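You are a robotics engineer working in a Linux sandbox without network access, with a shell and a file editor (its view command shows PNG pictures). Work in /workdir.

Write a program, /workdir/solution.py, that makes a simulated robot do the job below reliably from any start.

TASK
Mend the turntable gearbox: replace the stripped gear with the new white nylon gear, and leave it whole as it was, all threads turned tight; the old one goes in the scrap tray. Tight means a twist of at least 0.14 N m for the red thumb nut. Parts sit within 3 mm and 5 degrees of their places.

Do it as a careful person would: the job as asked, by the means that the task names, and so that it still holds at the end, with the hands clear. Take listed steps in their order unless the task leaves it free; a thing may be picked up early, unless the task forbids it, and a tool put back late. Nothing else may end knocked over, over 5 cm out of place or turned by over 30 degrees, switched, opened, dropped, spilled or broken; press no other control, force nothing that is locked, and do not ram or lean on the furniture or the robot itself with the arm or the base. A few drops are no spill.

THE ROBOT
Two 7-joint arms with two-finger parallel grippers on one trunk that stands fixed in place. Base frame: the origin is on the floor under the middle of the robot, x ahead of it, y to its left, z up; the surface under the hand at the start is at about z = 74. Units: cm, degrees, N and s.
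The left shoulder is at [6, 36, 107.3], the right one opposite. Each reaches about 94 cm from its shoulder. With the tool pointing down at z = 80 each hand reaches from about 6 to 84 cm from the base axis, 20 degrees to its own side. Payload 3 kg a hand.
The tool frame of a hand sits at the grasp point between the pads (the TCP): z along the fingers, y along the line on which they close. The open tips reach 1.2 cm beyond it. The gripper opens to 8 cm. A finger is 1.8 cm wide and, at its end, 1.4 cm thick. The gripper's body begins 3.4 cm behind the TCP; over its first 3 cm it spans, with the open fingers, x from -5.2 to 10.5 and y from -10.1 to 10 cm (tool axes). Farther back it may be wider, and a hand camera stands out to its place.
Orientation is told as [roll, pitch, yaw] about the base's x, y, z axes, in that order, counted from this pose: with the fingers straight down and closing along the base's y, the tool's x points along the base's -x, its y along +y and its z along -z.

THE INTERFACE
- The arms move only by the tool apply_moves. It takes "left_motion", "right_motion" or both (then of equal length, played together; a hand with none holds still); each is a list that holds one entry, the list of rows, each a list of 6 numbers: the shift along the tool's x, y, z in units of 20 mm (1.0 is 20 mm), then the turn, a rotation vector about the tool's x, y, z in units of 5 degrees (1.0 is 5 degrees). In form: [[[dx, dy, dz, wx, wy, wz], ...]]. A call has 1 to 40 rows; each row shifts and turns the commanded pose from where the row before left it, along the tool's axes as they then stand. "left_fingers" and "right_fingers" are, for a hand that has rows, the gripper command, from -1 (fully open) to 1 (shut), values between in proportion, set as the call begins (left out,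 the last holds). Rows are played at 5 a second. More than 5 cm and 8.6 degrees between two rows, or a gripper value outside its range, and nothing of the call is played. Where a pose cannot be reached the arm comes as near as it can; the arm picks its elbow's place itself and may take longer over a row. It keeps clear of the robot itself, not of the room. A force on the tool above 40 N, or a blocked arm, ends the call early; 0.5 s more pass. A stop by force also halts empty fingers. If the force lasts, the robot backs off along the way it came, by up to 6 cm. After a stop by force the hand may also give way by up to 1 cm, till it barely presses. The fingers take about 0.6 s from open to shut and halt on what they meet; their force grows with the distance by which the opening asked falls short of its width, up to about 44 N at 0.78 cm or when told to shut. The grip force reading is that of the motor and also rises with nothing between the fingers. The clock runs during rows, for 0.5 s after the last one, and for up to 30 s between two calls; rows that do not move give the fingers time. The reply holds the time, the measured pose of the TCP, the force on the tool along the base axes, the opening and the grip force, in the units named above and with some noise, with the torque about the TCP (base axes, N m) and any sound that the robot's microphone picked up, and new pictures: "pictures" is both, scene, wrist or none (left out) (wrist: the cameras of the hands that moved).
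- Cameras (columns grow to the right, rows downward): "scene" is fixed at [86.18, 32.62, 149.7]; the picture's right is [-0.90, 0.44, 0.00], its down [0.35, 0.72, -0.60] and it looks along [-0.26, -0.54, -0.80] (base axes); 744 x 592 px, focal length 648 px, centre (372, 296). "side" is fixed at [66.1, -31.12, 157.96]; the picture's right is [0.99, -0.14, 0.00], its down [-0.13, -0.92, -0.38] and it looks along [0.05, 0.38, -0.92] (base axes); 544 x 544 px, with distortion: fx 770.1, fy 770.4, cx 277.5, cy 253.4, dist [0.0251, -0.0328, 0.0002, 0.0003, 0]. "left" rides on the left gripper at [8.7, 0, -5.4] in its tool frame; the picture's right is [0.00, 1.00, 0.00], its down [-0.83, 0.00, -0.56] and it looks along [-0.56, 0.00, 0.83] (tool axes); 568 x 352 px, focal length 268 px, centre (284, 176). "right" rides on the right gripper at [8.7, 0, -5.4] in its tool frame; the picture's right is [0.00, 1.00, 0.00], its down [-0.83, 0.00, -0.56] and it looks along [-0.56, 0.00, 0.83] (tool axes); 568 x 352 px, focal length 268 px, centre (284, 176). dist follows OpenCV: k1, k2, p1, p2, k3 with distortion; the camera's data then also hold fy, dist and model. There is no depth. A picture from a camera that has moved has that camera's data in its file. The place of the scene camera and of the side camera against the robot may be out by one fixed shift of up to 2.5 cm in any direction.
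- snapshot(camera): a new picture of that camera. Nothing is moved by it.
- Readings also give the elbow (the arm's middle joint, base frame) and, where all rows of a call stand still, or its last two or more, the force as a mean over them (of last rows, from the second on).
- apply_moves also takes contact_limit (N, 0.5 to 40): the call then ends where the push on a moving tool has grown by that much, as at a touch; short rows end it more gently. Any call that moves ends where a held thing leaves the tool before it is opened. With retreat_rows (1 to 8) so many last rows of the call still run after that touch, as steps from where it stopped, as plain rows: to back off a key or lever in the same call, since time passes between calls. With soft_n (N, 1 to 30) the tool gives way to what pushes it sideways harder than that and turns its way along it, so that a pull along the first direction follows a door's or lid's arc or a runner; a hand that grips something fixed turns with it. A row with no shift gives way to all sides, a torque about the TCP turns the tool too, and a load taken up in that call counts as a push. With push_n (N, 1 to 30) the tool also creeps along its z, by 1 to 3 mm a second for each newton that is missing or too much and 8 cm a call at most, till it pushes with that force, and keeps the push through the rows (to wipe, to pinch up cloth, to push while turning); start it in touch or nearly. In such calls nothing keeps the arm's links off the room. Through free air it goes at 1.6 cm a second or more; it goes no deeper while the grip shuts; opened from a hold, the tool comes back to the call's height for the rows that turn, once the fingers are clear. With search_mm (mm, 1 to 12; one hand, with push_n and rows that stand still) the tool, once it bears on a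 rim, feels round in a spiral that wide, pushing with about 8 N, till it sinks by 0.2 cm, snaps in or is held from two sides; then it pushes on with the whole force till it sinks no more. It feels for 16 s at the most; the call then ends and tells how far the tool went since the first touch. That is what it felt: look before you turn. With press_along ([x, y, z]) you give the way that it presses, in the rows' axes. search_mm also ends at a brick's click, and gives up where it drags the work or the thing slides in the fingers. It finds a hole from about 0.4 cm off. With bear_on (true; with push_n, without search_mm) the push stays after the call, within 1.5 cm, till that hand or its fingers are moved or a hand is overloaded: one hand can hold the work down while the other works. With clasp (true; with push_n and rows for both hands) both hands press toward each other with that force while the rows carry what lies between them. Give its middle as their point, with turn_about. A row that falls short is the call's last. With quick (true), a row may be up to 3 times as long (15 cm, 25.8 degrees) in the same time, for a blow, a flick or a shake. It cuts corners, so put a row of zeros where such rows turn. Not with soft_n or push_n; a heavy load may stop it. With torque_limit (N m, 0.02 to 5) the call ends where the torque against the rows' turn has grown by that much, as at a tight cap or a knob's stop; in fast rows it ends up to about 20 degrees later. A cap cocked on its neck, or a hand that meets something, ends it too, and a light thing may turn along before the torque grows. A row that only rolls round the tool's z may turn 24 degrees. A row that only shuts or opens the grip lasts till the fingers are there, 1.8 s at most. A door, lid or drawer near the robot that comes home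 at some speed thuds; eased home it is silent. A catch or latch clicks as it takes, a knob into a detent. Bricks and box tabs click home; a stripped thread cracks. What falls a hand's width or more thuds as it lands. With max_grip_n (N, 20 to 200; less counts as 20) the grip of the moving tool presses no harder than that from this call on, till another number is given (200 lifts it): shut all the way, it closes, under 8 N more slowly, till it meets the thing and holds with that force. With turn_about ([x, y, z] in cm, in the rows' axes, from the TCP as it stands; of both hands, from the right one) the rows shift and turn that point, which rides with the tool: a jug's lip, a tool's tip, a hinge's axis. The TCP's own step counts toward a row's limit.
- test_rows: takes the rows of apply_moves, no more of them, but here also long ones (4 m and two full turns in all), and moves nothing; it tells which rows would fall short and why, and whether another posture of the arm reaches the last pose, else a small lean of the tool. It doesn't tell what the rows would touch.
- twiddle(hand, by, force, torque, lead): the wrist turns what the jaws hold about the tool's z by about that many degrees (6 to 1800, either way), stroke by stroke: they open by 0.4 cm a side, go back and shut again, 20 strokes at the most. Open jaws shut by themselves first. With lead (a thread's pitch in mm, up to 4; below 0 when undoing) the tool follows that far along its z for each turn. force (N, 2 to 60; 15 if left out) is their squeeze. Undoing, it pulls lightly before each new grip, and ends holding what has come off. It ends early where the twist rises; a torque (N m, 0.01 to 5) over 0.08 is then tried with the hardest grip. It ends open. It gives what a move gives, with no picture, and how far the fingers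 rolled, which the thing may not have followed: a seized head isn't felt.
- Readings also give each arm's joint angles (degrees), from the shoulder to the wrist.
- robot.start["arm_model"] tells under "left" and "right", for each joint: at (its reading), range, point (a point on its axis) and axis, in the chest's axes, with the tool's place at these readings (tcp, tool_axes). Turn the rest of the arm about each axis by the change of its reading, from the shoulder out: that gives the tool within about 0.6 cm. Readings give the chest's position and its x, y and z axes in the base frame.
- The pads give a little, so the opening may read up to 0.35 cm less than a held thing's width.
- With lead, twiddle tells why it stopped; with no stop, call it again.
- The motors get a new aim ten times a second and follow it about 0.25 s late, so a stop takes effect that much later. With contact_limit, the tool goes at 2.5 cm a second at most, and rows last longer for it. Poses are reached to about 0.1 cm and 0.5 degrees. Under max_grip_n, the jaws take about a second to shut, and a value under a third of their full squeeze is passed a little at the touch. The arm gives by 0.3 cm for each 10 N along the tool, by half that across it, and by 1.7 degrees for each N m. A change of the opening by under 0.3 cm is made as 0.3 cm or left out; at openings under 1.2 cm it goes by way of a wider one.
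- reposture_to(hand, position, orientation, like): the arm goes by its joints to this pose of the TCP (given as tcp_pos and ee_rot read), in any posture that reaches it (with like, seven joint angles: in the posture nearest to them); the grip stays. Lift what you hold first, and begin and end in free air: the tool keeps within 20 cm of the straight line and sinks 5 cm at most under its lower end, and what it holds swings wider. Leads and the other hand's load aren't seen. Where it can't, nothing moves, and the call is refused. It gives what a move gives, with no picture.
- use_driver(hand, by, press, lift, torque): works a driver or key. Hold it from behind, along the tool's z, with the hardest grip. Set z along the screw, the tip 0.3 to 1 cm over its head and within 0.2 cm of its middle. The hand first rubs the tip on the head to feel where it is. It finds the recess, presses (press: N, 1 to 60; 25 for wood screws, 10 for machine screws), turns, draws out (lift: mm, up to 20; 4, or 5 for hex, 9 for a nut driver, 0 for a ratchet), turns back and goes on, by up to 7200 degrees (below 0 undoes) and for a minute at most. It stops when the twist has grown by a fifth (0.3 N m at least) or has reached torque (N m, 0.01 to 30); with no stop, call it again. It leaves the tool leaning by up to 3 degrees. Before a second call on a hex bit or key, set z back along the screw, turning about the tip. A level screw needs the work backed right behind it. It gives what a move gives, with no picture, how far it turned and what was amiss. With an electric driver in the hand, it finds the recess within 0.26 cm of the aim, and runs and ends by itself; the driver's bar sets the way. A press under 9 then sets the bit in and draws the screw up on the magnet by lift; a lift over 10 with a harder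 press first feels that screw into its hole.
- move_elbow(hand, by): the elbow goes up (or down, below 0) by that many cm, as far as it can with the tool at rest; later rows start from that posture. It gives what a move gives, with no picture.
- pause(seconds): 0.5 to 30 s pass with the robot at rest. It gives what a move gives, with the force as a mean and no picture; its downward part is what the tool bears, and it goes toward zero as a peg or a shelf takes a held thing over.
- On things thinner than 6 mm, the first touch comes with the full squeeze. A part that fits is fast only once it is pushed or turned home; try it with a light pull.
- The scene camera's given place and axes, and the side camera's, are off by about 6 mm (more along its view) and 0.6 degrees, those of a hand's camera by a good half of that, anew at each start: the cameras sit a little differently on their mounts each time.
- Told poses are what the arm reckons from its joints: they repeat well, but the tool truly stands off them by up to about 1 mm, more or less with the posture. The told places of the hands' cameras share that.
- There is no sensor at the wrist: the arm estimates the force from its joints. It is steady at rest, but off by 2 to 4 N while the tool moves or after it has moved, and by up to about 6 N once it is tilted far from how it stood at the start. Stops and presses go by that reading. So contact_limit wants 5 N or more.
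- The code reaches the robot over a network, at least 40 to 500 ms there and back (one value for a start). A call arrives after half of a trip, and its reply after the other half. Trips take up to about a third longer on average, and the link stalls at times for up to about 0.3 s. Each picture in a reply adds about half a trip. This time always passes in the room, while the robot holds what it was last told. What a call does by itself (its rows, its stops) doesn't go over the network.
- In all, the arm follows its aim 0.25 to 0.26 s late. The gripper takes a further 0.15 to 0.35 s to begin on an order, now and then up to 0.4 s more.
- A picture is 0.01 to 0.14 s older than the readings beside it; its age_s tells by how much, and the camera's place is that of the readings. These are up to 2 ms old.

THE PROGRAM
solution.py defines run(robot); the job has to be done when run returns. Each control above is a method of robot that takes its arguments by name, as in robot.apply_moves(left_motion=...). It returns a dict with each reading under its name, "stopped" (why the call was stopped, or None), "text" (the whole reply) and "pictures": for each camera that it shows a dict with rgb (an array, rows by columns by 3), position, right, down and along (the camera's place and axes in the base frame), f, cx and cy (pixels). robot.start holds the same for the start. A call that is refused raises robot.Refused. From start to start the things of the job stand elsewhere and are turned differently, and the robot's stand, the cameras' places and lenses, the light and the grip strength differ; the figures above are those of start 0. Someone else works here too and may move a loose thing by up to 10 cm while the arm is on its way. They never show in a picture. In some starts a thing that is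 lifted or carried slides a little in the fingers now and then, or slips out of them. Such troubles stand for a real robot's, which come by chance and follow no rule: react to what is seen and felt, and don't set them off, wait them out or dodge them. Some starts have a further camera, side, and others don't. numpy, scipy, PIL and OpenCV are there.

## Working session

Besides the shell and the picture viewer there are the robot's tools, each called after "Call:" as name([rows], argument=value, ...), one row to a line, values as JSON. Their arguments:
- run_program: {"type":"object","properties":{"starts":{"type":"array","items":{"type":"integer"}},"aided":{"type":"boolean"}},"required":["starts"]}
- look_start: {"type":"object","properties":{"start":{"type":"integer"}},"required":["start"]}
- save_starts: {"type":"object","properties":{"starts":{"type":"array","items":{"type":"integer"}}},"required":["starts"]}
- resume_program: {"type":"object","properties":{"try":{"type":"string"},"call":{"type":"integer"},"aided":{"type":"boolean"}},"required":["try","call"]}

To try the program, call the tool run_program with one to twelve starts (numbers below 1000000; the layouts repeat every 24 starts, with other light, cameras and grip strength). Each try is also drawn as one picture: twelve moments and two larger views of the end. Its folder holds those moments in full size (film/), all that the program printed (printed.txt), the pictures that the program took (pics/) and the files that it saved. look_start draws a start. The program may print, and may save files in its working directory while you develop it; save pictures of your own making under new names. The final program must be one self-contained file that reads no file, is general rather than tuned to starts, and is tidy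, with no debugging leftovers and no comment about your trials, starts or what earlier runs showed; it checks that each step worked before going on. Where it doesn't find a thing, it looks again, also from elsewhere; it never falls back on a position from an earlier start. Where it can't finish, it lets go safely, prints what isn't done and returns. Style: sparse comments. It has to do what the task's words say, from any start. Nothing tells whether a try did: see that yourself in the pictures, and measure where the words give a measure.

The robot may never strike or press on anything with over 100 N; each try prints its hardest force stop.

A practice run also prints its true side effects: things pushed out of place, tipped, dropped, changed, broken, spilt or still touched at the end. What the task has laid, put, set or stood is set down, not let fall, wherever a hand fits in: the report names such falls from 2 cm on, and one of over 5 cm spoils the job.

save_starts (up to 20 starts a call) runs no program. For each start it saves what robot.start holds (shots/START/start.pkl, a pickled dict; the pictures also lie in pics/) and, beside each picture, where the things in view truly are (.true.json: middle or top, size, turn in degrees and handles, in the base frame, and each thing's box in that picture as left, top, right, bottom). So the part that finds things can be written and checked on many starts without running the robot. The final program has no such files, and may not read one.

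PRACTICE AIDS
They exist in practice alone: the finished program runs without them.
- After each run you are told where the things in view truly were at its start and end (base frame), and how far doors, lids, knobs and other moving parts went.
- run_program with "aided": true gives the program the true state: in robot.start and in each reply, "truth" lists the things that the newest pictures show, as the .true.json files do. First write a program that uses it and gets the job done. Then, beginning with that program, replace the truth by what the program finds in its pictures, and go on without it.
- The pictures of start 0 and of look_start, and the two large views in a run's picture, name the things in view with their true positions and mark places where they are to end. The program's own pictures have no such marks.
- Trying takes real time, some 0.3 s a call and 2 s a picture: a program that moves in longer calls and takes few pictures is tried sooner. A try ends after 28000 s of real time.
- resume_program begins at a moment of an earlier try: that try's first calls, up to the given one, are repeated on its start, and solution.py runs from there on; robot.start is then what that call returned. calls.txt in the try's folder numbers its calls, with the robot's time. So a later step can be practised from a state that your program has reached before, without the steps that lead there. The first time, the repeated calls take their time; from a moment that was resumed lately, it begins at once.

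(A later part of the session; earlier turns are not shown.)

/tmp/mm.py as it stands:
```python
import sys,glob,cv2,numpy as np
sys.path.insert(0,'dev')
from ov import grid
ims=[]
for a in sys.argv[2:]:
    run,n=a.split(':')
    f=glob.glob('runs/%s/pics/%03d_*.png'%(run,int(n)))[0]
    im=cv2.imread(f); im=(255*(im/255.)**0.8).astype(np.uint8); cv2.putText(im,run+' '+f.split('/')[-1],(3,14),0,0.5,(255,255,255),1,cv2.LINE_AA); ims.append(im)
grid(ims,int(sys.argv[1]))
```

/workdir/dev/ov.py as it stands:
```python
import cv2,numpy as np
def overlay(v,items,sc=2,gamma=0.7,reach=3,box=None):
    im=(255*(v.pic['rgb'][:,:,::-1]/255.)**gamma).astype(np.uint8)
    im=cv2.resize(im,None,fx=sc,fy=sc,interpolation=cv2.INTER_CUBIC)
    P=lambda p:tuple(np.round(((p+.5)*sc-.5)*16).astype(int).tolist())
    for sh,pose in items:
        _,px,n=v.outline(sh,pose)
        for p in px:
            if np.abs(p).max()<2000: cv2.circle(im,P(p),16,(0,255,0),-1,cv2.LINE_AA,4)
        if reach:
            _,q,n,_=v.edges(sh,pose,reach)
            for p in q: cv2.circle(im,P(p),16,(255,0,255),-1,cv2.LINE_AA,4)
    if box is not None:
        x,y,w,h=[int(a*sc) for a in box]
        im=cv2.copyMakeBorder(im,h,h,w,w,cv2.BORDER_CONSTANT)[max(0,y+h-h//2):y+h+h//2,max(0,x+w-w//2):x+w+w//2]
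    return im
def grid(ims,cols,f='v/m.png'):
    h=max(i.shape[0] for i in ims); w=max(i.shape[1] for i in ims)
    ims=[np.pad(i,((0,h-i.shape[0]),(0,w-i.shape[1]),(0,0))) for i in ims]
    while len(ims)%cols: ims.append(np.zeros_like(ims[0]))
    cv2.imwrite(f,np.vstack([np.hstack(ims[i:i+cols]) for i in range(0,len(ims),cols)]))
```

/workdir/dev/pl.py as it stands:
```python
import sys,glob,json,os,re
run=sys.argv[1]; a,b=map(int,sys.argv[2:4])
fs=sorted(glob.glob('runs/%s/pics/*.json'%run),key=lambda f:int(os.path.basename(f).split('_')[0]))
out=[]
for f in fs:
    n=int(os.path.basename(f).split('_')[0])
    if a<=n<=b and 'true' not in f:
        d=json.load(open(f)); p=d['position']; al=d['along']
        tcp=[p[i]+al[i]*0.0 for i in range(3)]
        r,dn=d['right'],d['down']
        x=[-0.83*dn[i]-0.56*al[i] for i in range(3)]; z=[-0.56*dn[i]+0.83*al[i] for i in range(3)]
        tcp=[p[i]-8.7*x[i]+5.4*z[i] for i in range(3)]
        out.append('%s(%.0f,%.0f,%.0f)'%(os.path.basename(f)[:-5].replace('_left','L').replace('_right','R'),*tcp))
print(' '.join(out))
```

View /workdir/v/m.png

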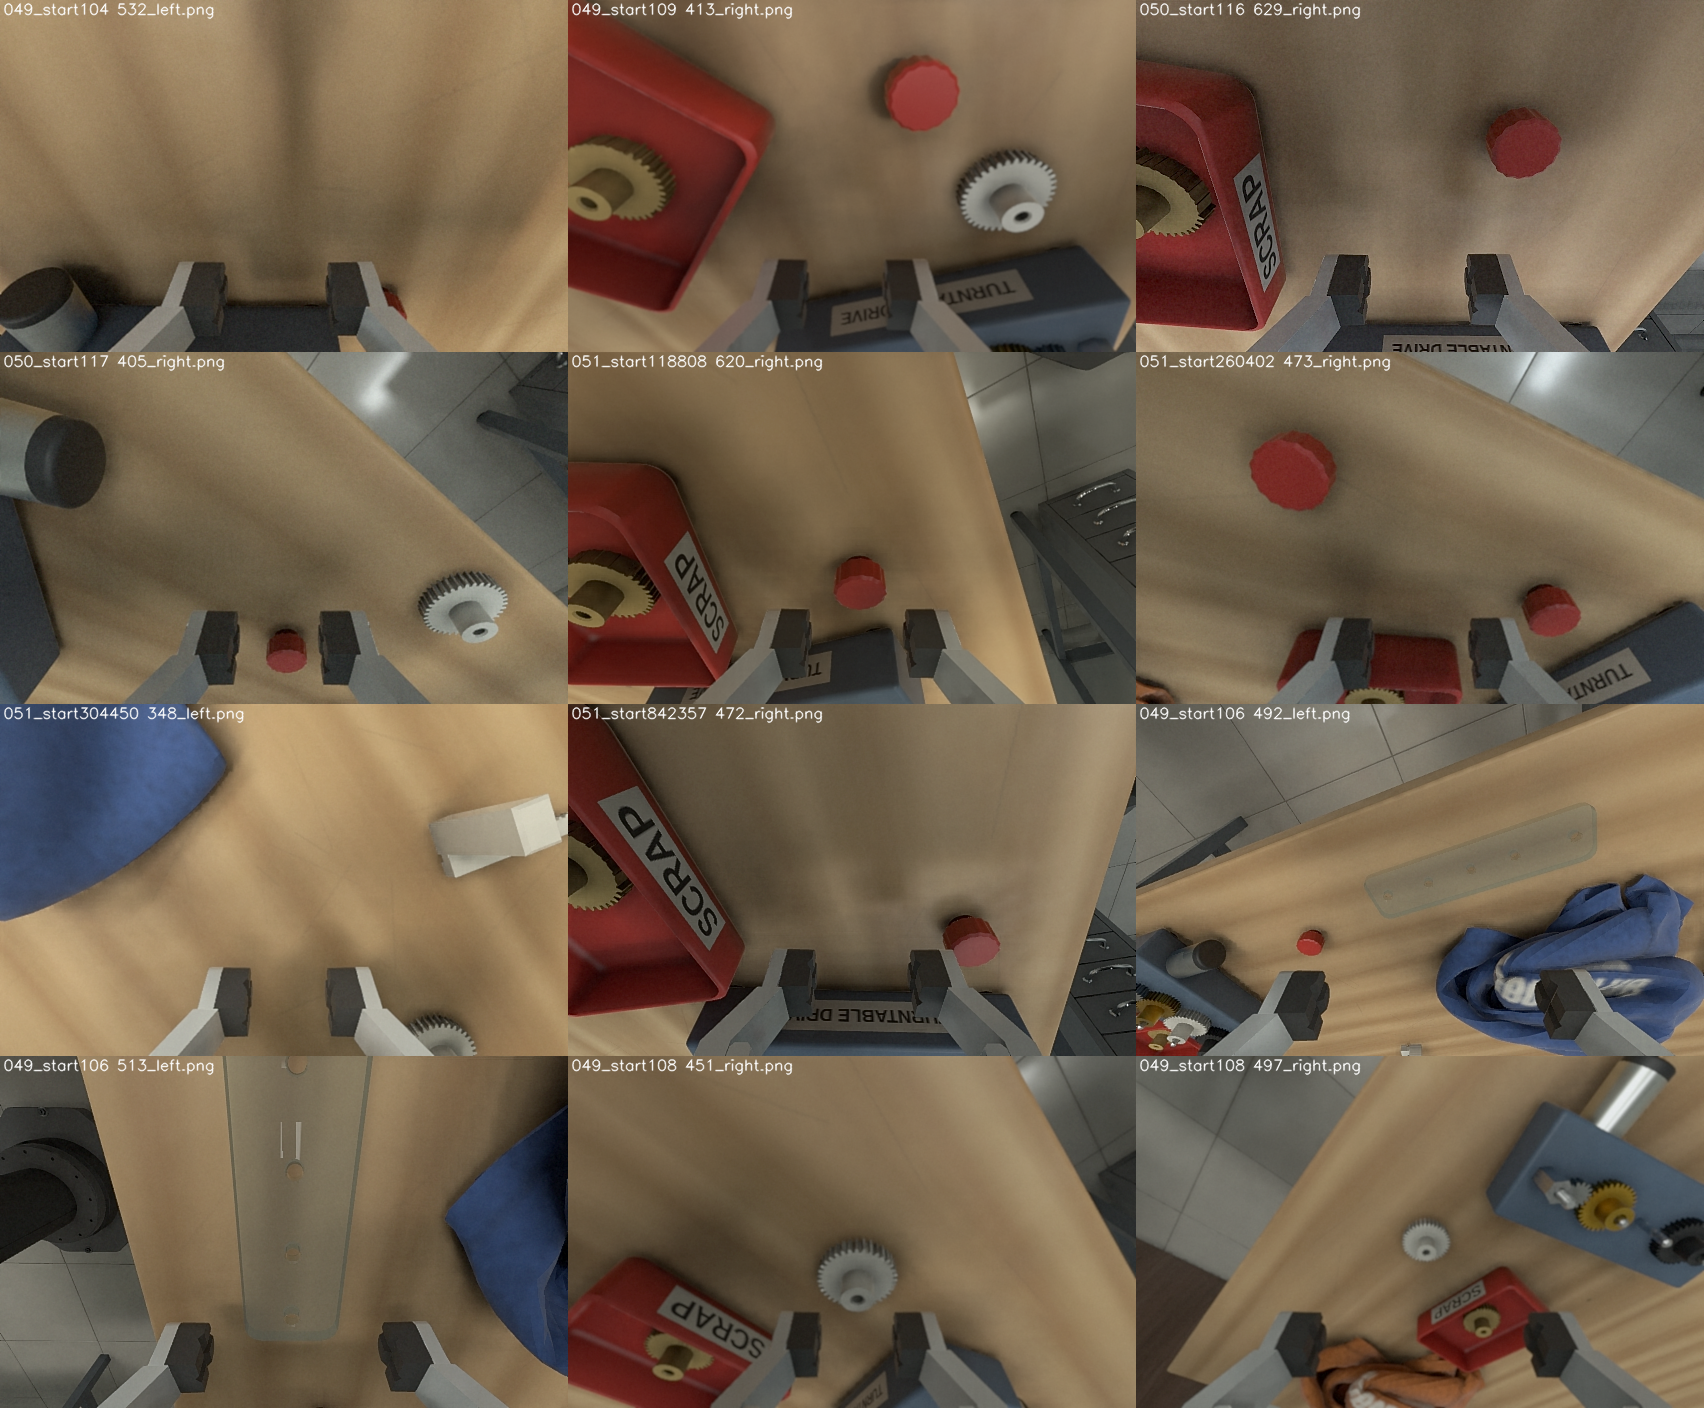

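```bash
cd /workdir; python dev/pl.py 049_start106 455 500; python dev/pl.py 049_start108 445 600; awk '$1>=415 && $1<=470 {printf "%s:%s ", $1, $4}' runs/049_start108/calls.txt; echo; python dev/pl.py 051_start304450 340 390; python dev/pl.py 051_start118808 615 665;  python dev/pl.py 051_start260402 470 515; python dev/pl.py 051_start842357 470 515
```

```text
458R(64,13,78) 476R(70,-7,86) 480R(70,-7,86) 486L(70,19,86) 489L(67,23,86) 492L(62,21,86) 495L(64,16,86) 498L(64,20,86)
447R(63,-6,86) 451R(63,-7,78) 497R(61,-4,86) 500R(60,-9,86) 503R(65,-10,86) 506R(67,-6,86) 509R(71,5,86) 512R(71,5,86) 516R(64,-7,85) 520R(64,-7,78) 547R(71,5,86) 550R(71,5,86) 554L(71,5,86) 557L(71,5,86) 575L(62,12,86) 578L(61,17,86) 581L(65,19,86) 584L(68,15,86) 587L(71,5,86) 590L(71,6,86) 593L(64,15,85) 597L(64,15,78)
415:apply_moves 416:apply_moves 417:apply_moves 418:apply_moves 419:apply_moves 420:apply_moves 421:apply_moves 422:apply_moves 423:apply_moves 424:apply_moves 425:apply_moves 426:apply_moves 427:apply_moves 428:apply_moves 429:apply_moves 430:apply_moves 431:apply_moves 432:apply_moves 433:apply_moves 434:apply_moves 435:apply_moves 436:apply_moves 437:apply_moves 438:apply_moves 439:apply_moves 440:apply_moves 441:apply_moves 442:apply_moves 443:apply_moves 444:apply_moves 445:apply_moves 446:pause 447:snapshot 448:apply_moves 449:pause 450:snapshot 451:apply_moves 452:pause 453:snapshot 454:apply_moves 455:pause 456:snapshot 457:apply_moves 458:pause 459:snapshot 460:apply_moves 461:pause 462:snapshot 463:apply_moves 464:pause 465:snapshot 466:apply_moves 467:apply_moves 468:pause 469:snapshot 470:apply_moves 
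343L(80,10,86) 348L(81,9,79) 353L(80,10,86) 356L(81,13,86) 360L(78,10,86) 363L(79,6,86) 367R(76,-0,87) 370R(78,-4,87) 373R(79,-7,87) 377R(78,-4,87) 383L(85,-0,79)
615R(64,-8,87) 620R(60,-9,78) 640R(57,-7,87) 643R(56,-12,86) 647R(61,-14,86) 650R(64,-10,86) 653R(69,-2,86) 656R(69,-2,86) 659R(60,-10,86) 663R(60,-10,78)
473R(61,-16,78) 477R(59,-12,87) 480R(58,-17,87) 483R(62,-19,86) 486R(65,-15,87) 489R(62,-21,86) 493R(58,-25,86) 496R(54,-22,86) 499R(56,-18,86) 502R(67,-2,86) 505R(67,-2,86) 508R(58,-21,85) 512R(58,-21,78)
472R(64,-20,78) 476R(68,-20,86) 480R(65,-24,86) 483R(60,-21,86) 486R(62,-16,86) 489R(57,-14,86) 492R(56,-19,86) 495R(60,-21,86) 498R(63,-17,86) 501R(66,-11,86) 504R(66,-11,86) 508R(59,-18,85) 512R(60,-18,78)
```

```bash
cd /workdir; python dev/pl.py 049_start106 335 600; echo; awk '$1>=425 && $1<=490 {printf "%s:%s:%s ", $1,$2,substr($4,1,5)}' runs/049_start106/calls.txt; echo; awk '$1>=405 && $1<=455 {printf "%s:%s:%s ", $1,$2,substr($4,1,5)}' runs/049_start108/calls.txt; echo;  awk '$1>=570 && $1<=605 {printf "%s:%s:%s ", $1,$2,substr($4,1,5)}' runs/051_start118808/calls.txt; echo; python /tmp/mm.py 3 049_start106:476 049_start106:480 049_start106:486 049_start106:532 049_start106:555 049_start106:574 051_start118808:620 051_start118808:640 051_start118808:663
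```

```text
335L(80,10,86) 340L(81,8,79) 362L(68,13,86) 365L(66,17,86) 369L(61,15,86) 372L(62,10,86) 375L(70,-7,86) 378L(70,-7,86) 391R(75,-18,90) 394R(70,-7,86) 397R(70,-7,86) 418R(75,-18,89) 421R(73,-15,86) 424R(71,-20,86) 427R(76,-22,86) 431R(79,-18,86) 435R(67,14,86) 438R(67,10,86) 441R(62,10,86) 444R(61,15,86) 447R(70,-7,86) 450R(70,-7,86) 454R(64,13,85) 458R(64,13,78) 476R(70,-7,86) 480R(70,-7,86) 486L(70,19,86) 489L(67,23,86) 492L(62,21,86) 495L(64,16,86) 498L(64,20,86) 501L(62,25,86) 505L(66,27,86) 508L(69,24,86) 513L(66,18,78) 532L(78,6,86) 535L(78,9,86) 538L(74,7,86) 541L(75,2,86) 544L(70,-7,86) 547L(70,-7,86) 550L(77,5,85) 555L(77,6,77) 574L(65,5,86) 577L(64,10,86) 580L(69,12,86) 584L(71,7,86) 588R(70,-7,86) 591R(70,-7,86) 594R(68,8,85) 598R(68,8,78)

425:805.6:apply 426:806.7:pause 427:806.9:snaps 428:809.0:apply 429:810.2:pause 430:810.3:snaps 431:814.9:apply 432:817.6:apply 433:819.0:apply 434:823.3:apply 435:824.5:pause 436:824.6:snaps 437:828.4:apply 438:829.5:pause 439:829.7:snaps 440:833.4:apply 441:834.6:pause 442:834.7:snaps 443:838.5:apply 444:839.6:pause 445:839.8:snaps 446:841.5:apply 447:842.6:pause 448:842.8:snaps 449:846.5:apply 450:847.7:pause 451:847.9:snaps 452:851.6:apply 453:852.8:pause 454:852.9:snaps 455:856.7:apply 456:857.8:pause 457:858.0:snaps 458:862.6:apply 459:864.2:apply 460:868.1:apply 461:869.2:pause 462:869.4:snaps 463:870.9:apply 464:871.8:apply 465:873.0:apply 466:874.3:apply 467:876.1:apply 468:877.3:apply 469:879.7:apply 470:880.9:apply 471:884.6:apply 472:887.8:apply 473:896.2:apply 474:898.7:apply 475:899.9:apply 476:901.4:apply 477:903.2:apply 478:905.0:apply 479:906.2:pause 480:906.4:snaps 481:910.1:apply 482:911.3:pause 483:911.4:snaps 484:915.2:apply 485:916.4:pause 486:916.5:snaps 487:920.3:apply 488:921.4:pause 489:921.6:snaps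 490:928.1:apply 
405:728.2:apply 406:729.3:apply 407:730.5:apply 408:731.7:apply 409:732.8:apply 410:734.0:apply 411:735.1:apply 412:736.3:apply 413:737.5:apply 414:739.2:apply 415:741.5:apply 416:743.1:apply 417:743.9:apply 418:745.0:apply 419:746.2:apply 420:748.7:apply 421:750.2:apply 422:755.3:apply 423:756.7:apply 424:759.2:apply 425:760.0:apply 426:762.2:apply 427:763.8:apply 428:764.6:apply 429:765.3:apply 430:766.5:apply 431:767.6:apply 432:768.8:apply 433:770.8:apply 434:774.5:apply 435:775.9:apply 436:777.3:apply 437:779.0:apply 438:781.3:apply 439:785.1:apply 440:787.6:apply 441:789.0:apply 442:790.0:apply 443:791.4:apply 444:792.9:apply 445:797.1:apply 446:798.1:pause 447:798.2:snaps 448:801.8:apply 449:802.9:pause 450:802.9:snaps 451:806.5:apply 452:807.6:pause 453:807.6:snaps 454:811.2:apply 455:812.3:pause 
570:1035.2:apply 571:1036.4:apply 572:1038.5:apply 573:1039.3:apply 574:1040.1:apply 575:1040.8:apply 576:1044.8:apply 577:1048.8:apply 578:1050.2:apply 579:1051.2:apply 580:1052.7:apply 581:1054.4:apply 582:1055.4:apply 583:1060.1:apply 584:1061.2:pause 585:1061.2:snaps 586:1064.8:apply 587:1065.9:pause 588:1066.0:snaps 589:1069.6:apply 590:1070.6:pause 591:1070.7:snaps 592:1074.3:apply 593:1075.4:pause 594:1075.4:snaps 595:1081.8:apply 596:1082.8:pause 597:1082.9:snaps 598:1084.9:apply 599:1086.0:pause 600:1086.0:snaps 601:1088.7:apply 602:1089.8:pause 603:1089.8:snaps 604:1090.7:apply 605:1094.4:apply 
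```

View /workdir/v/m.png

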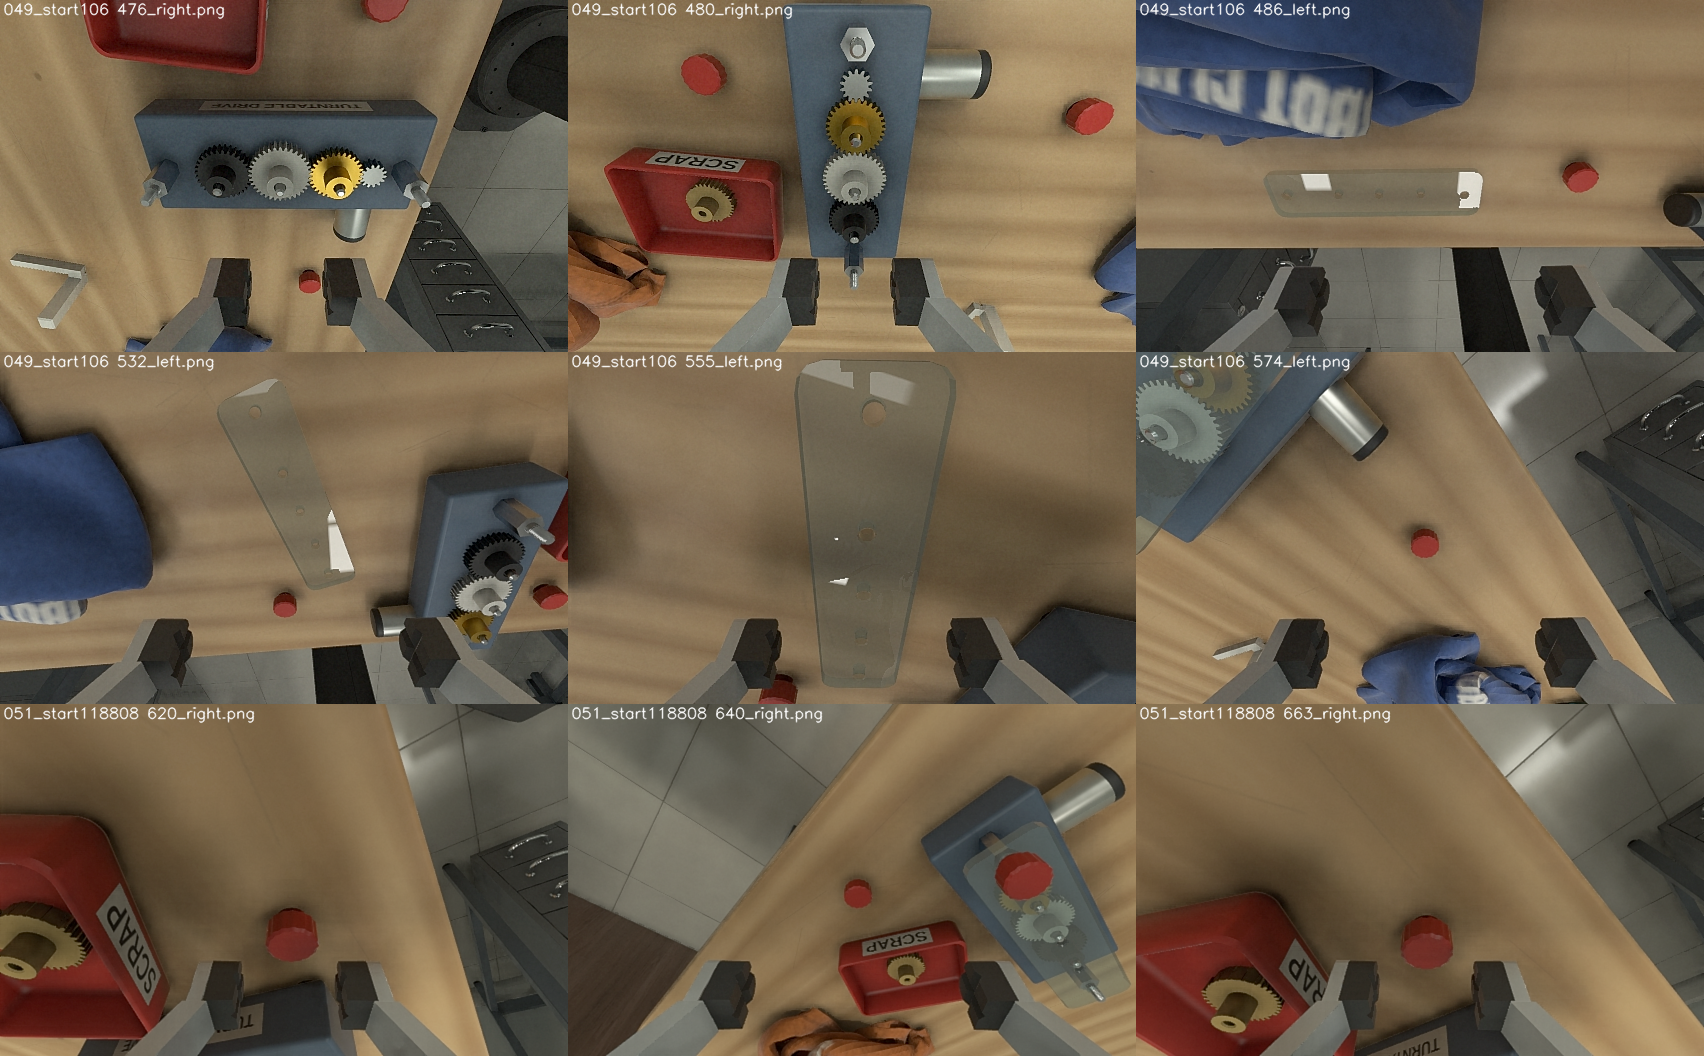

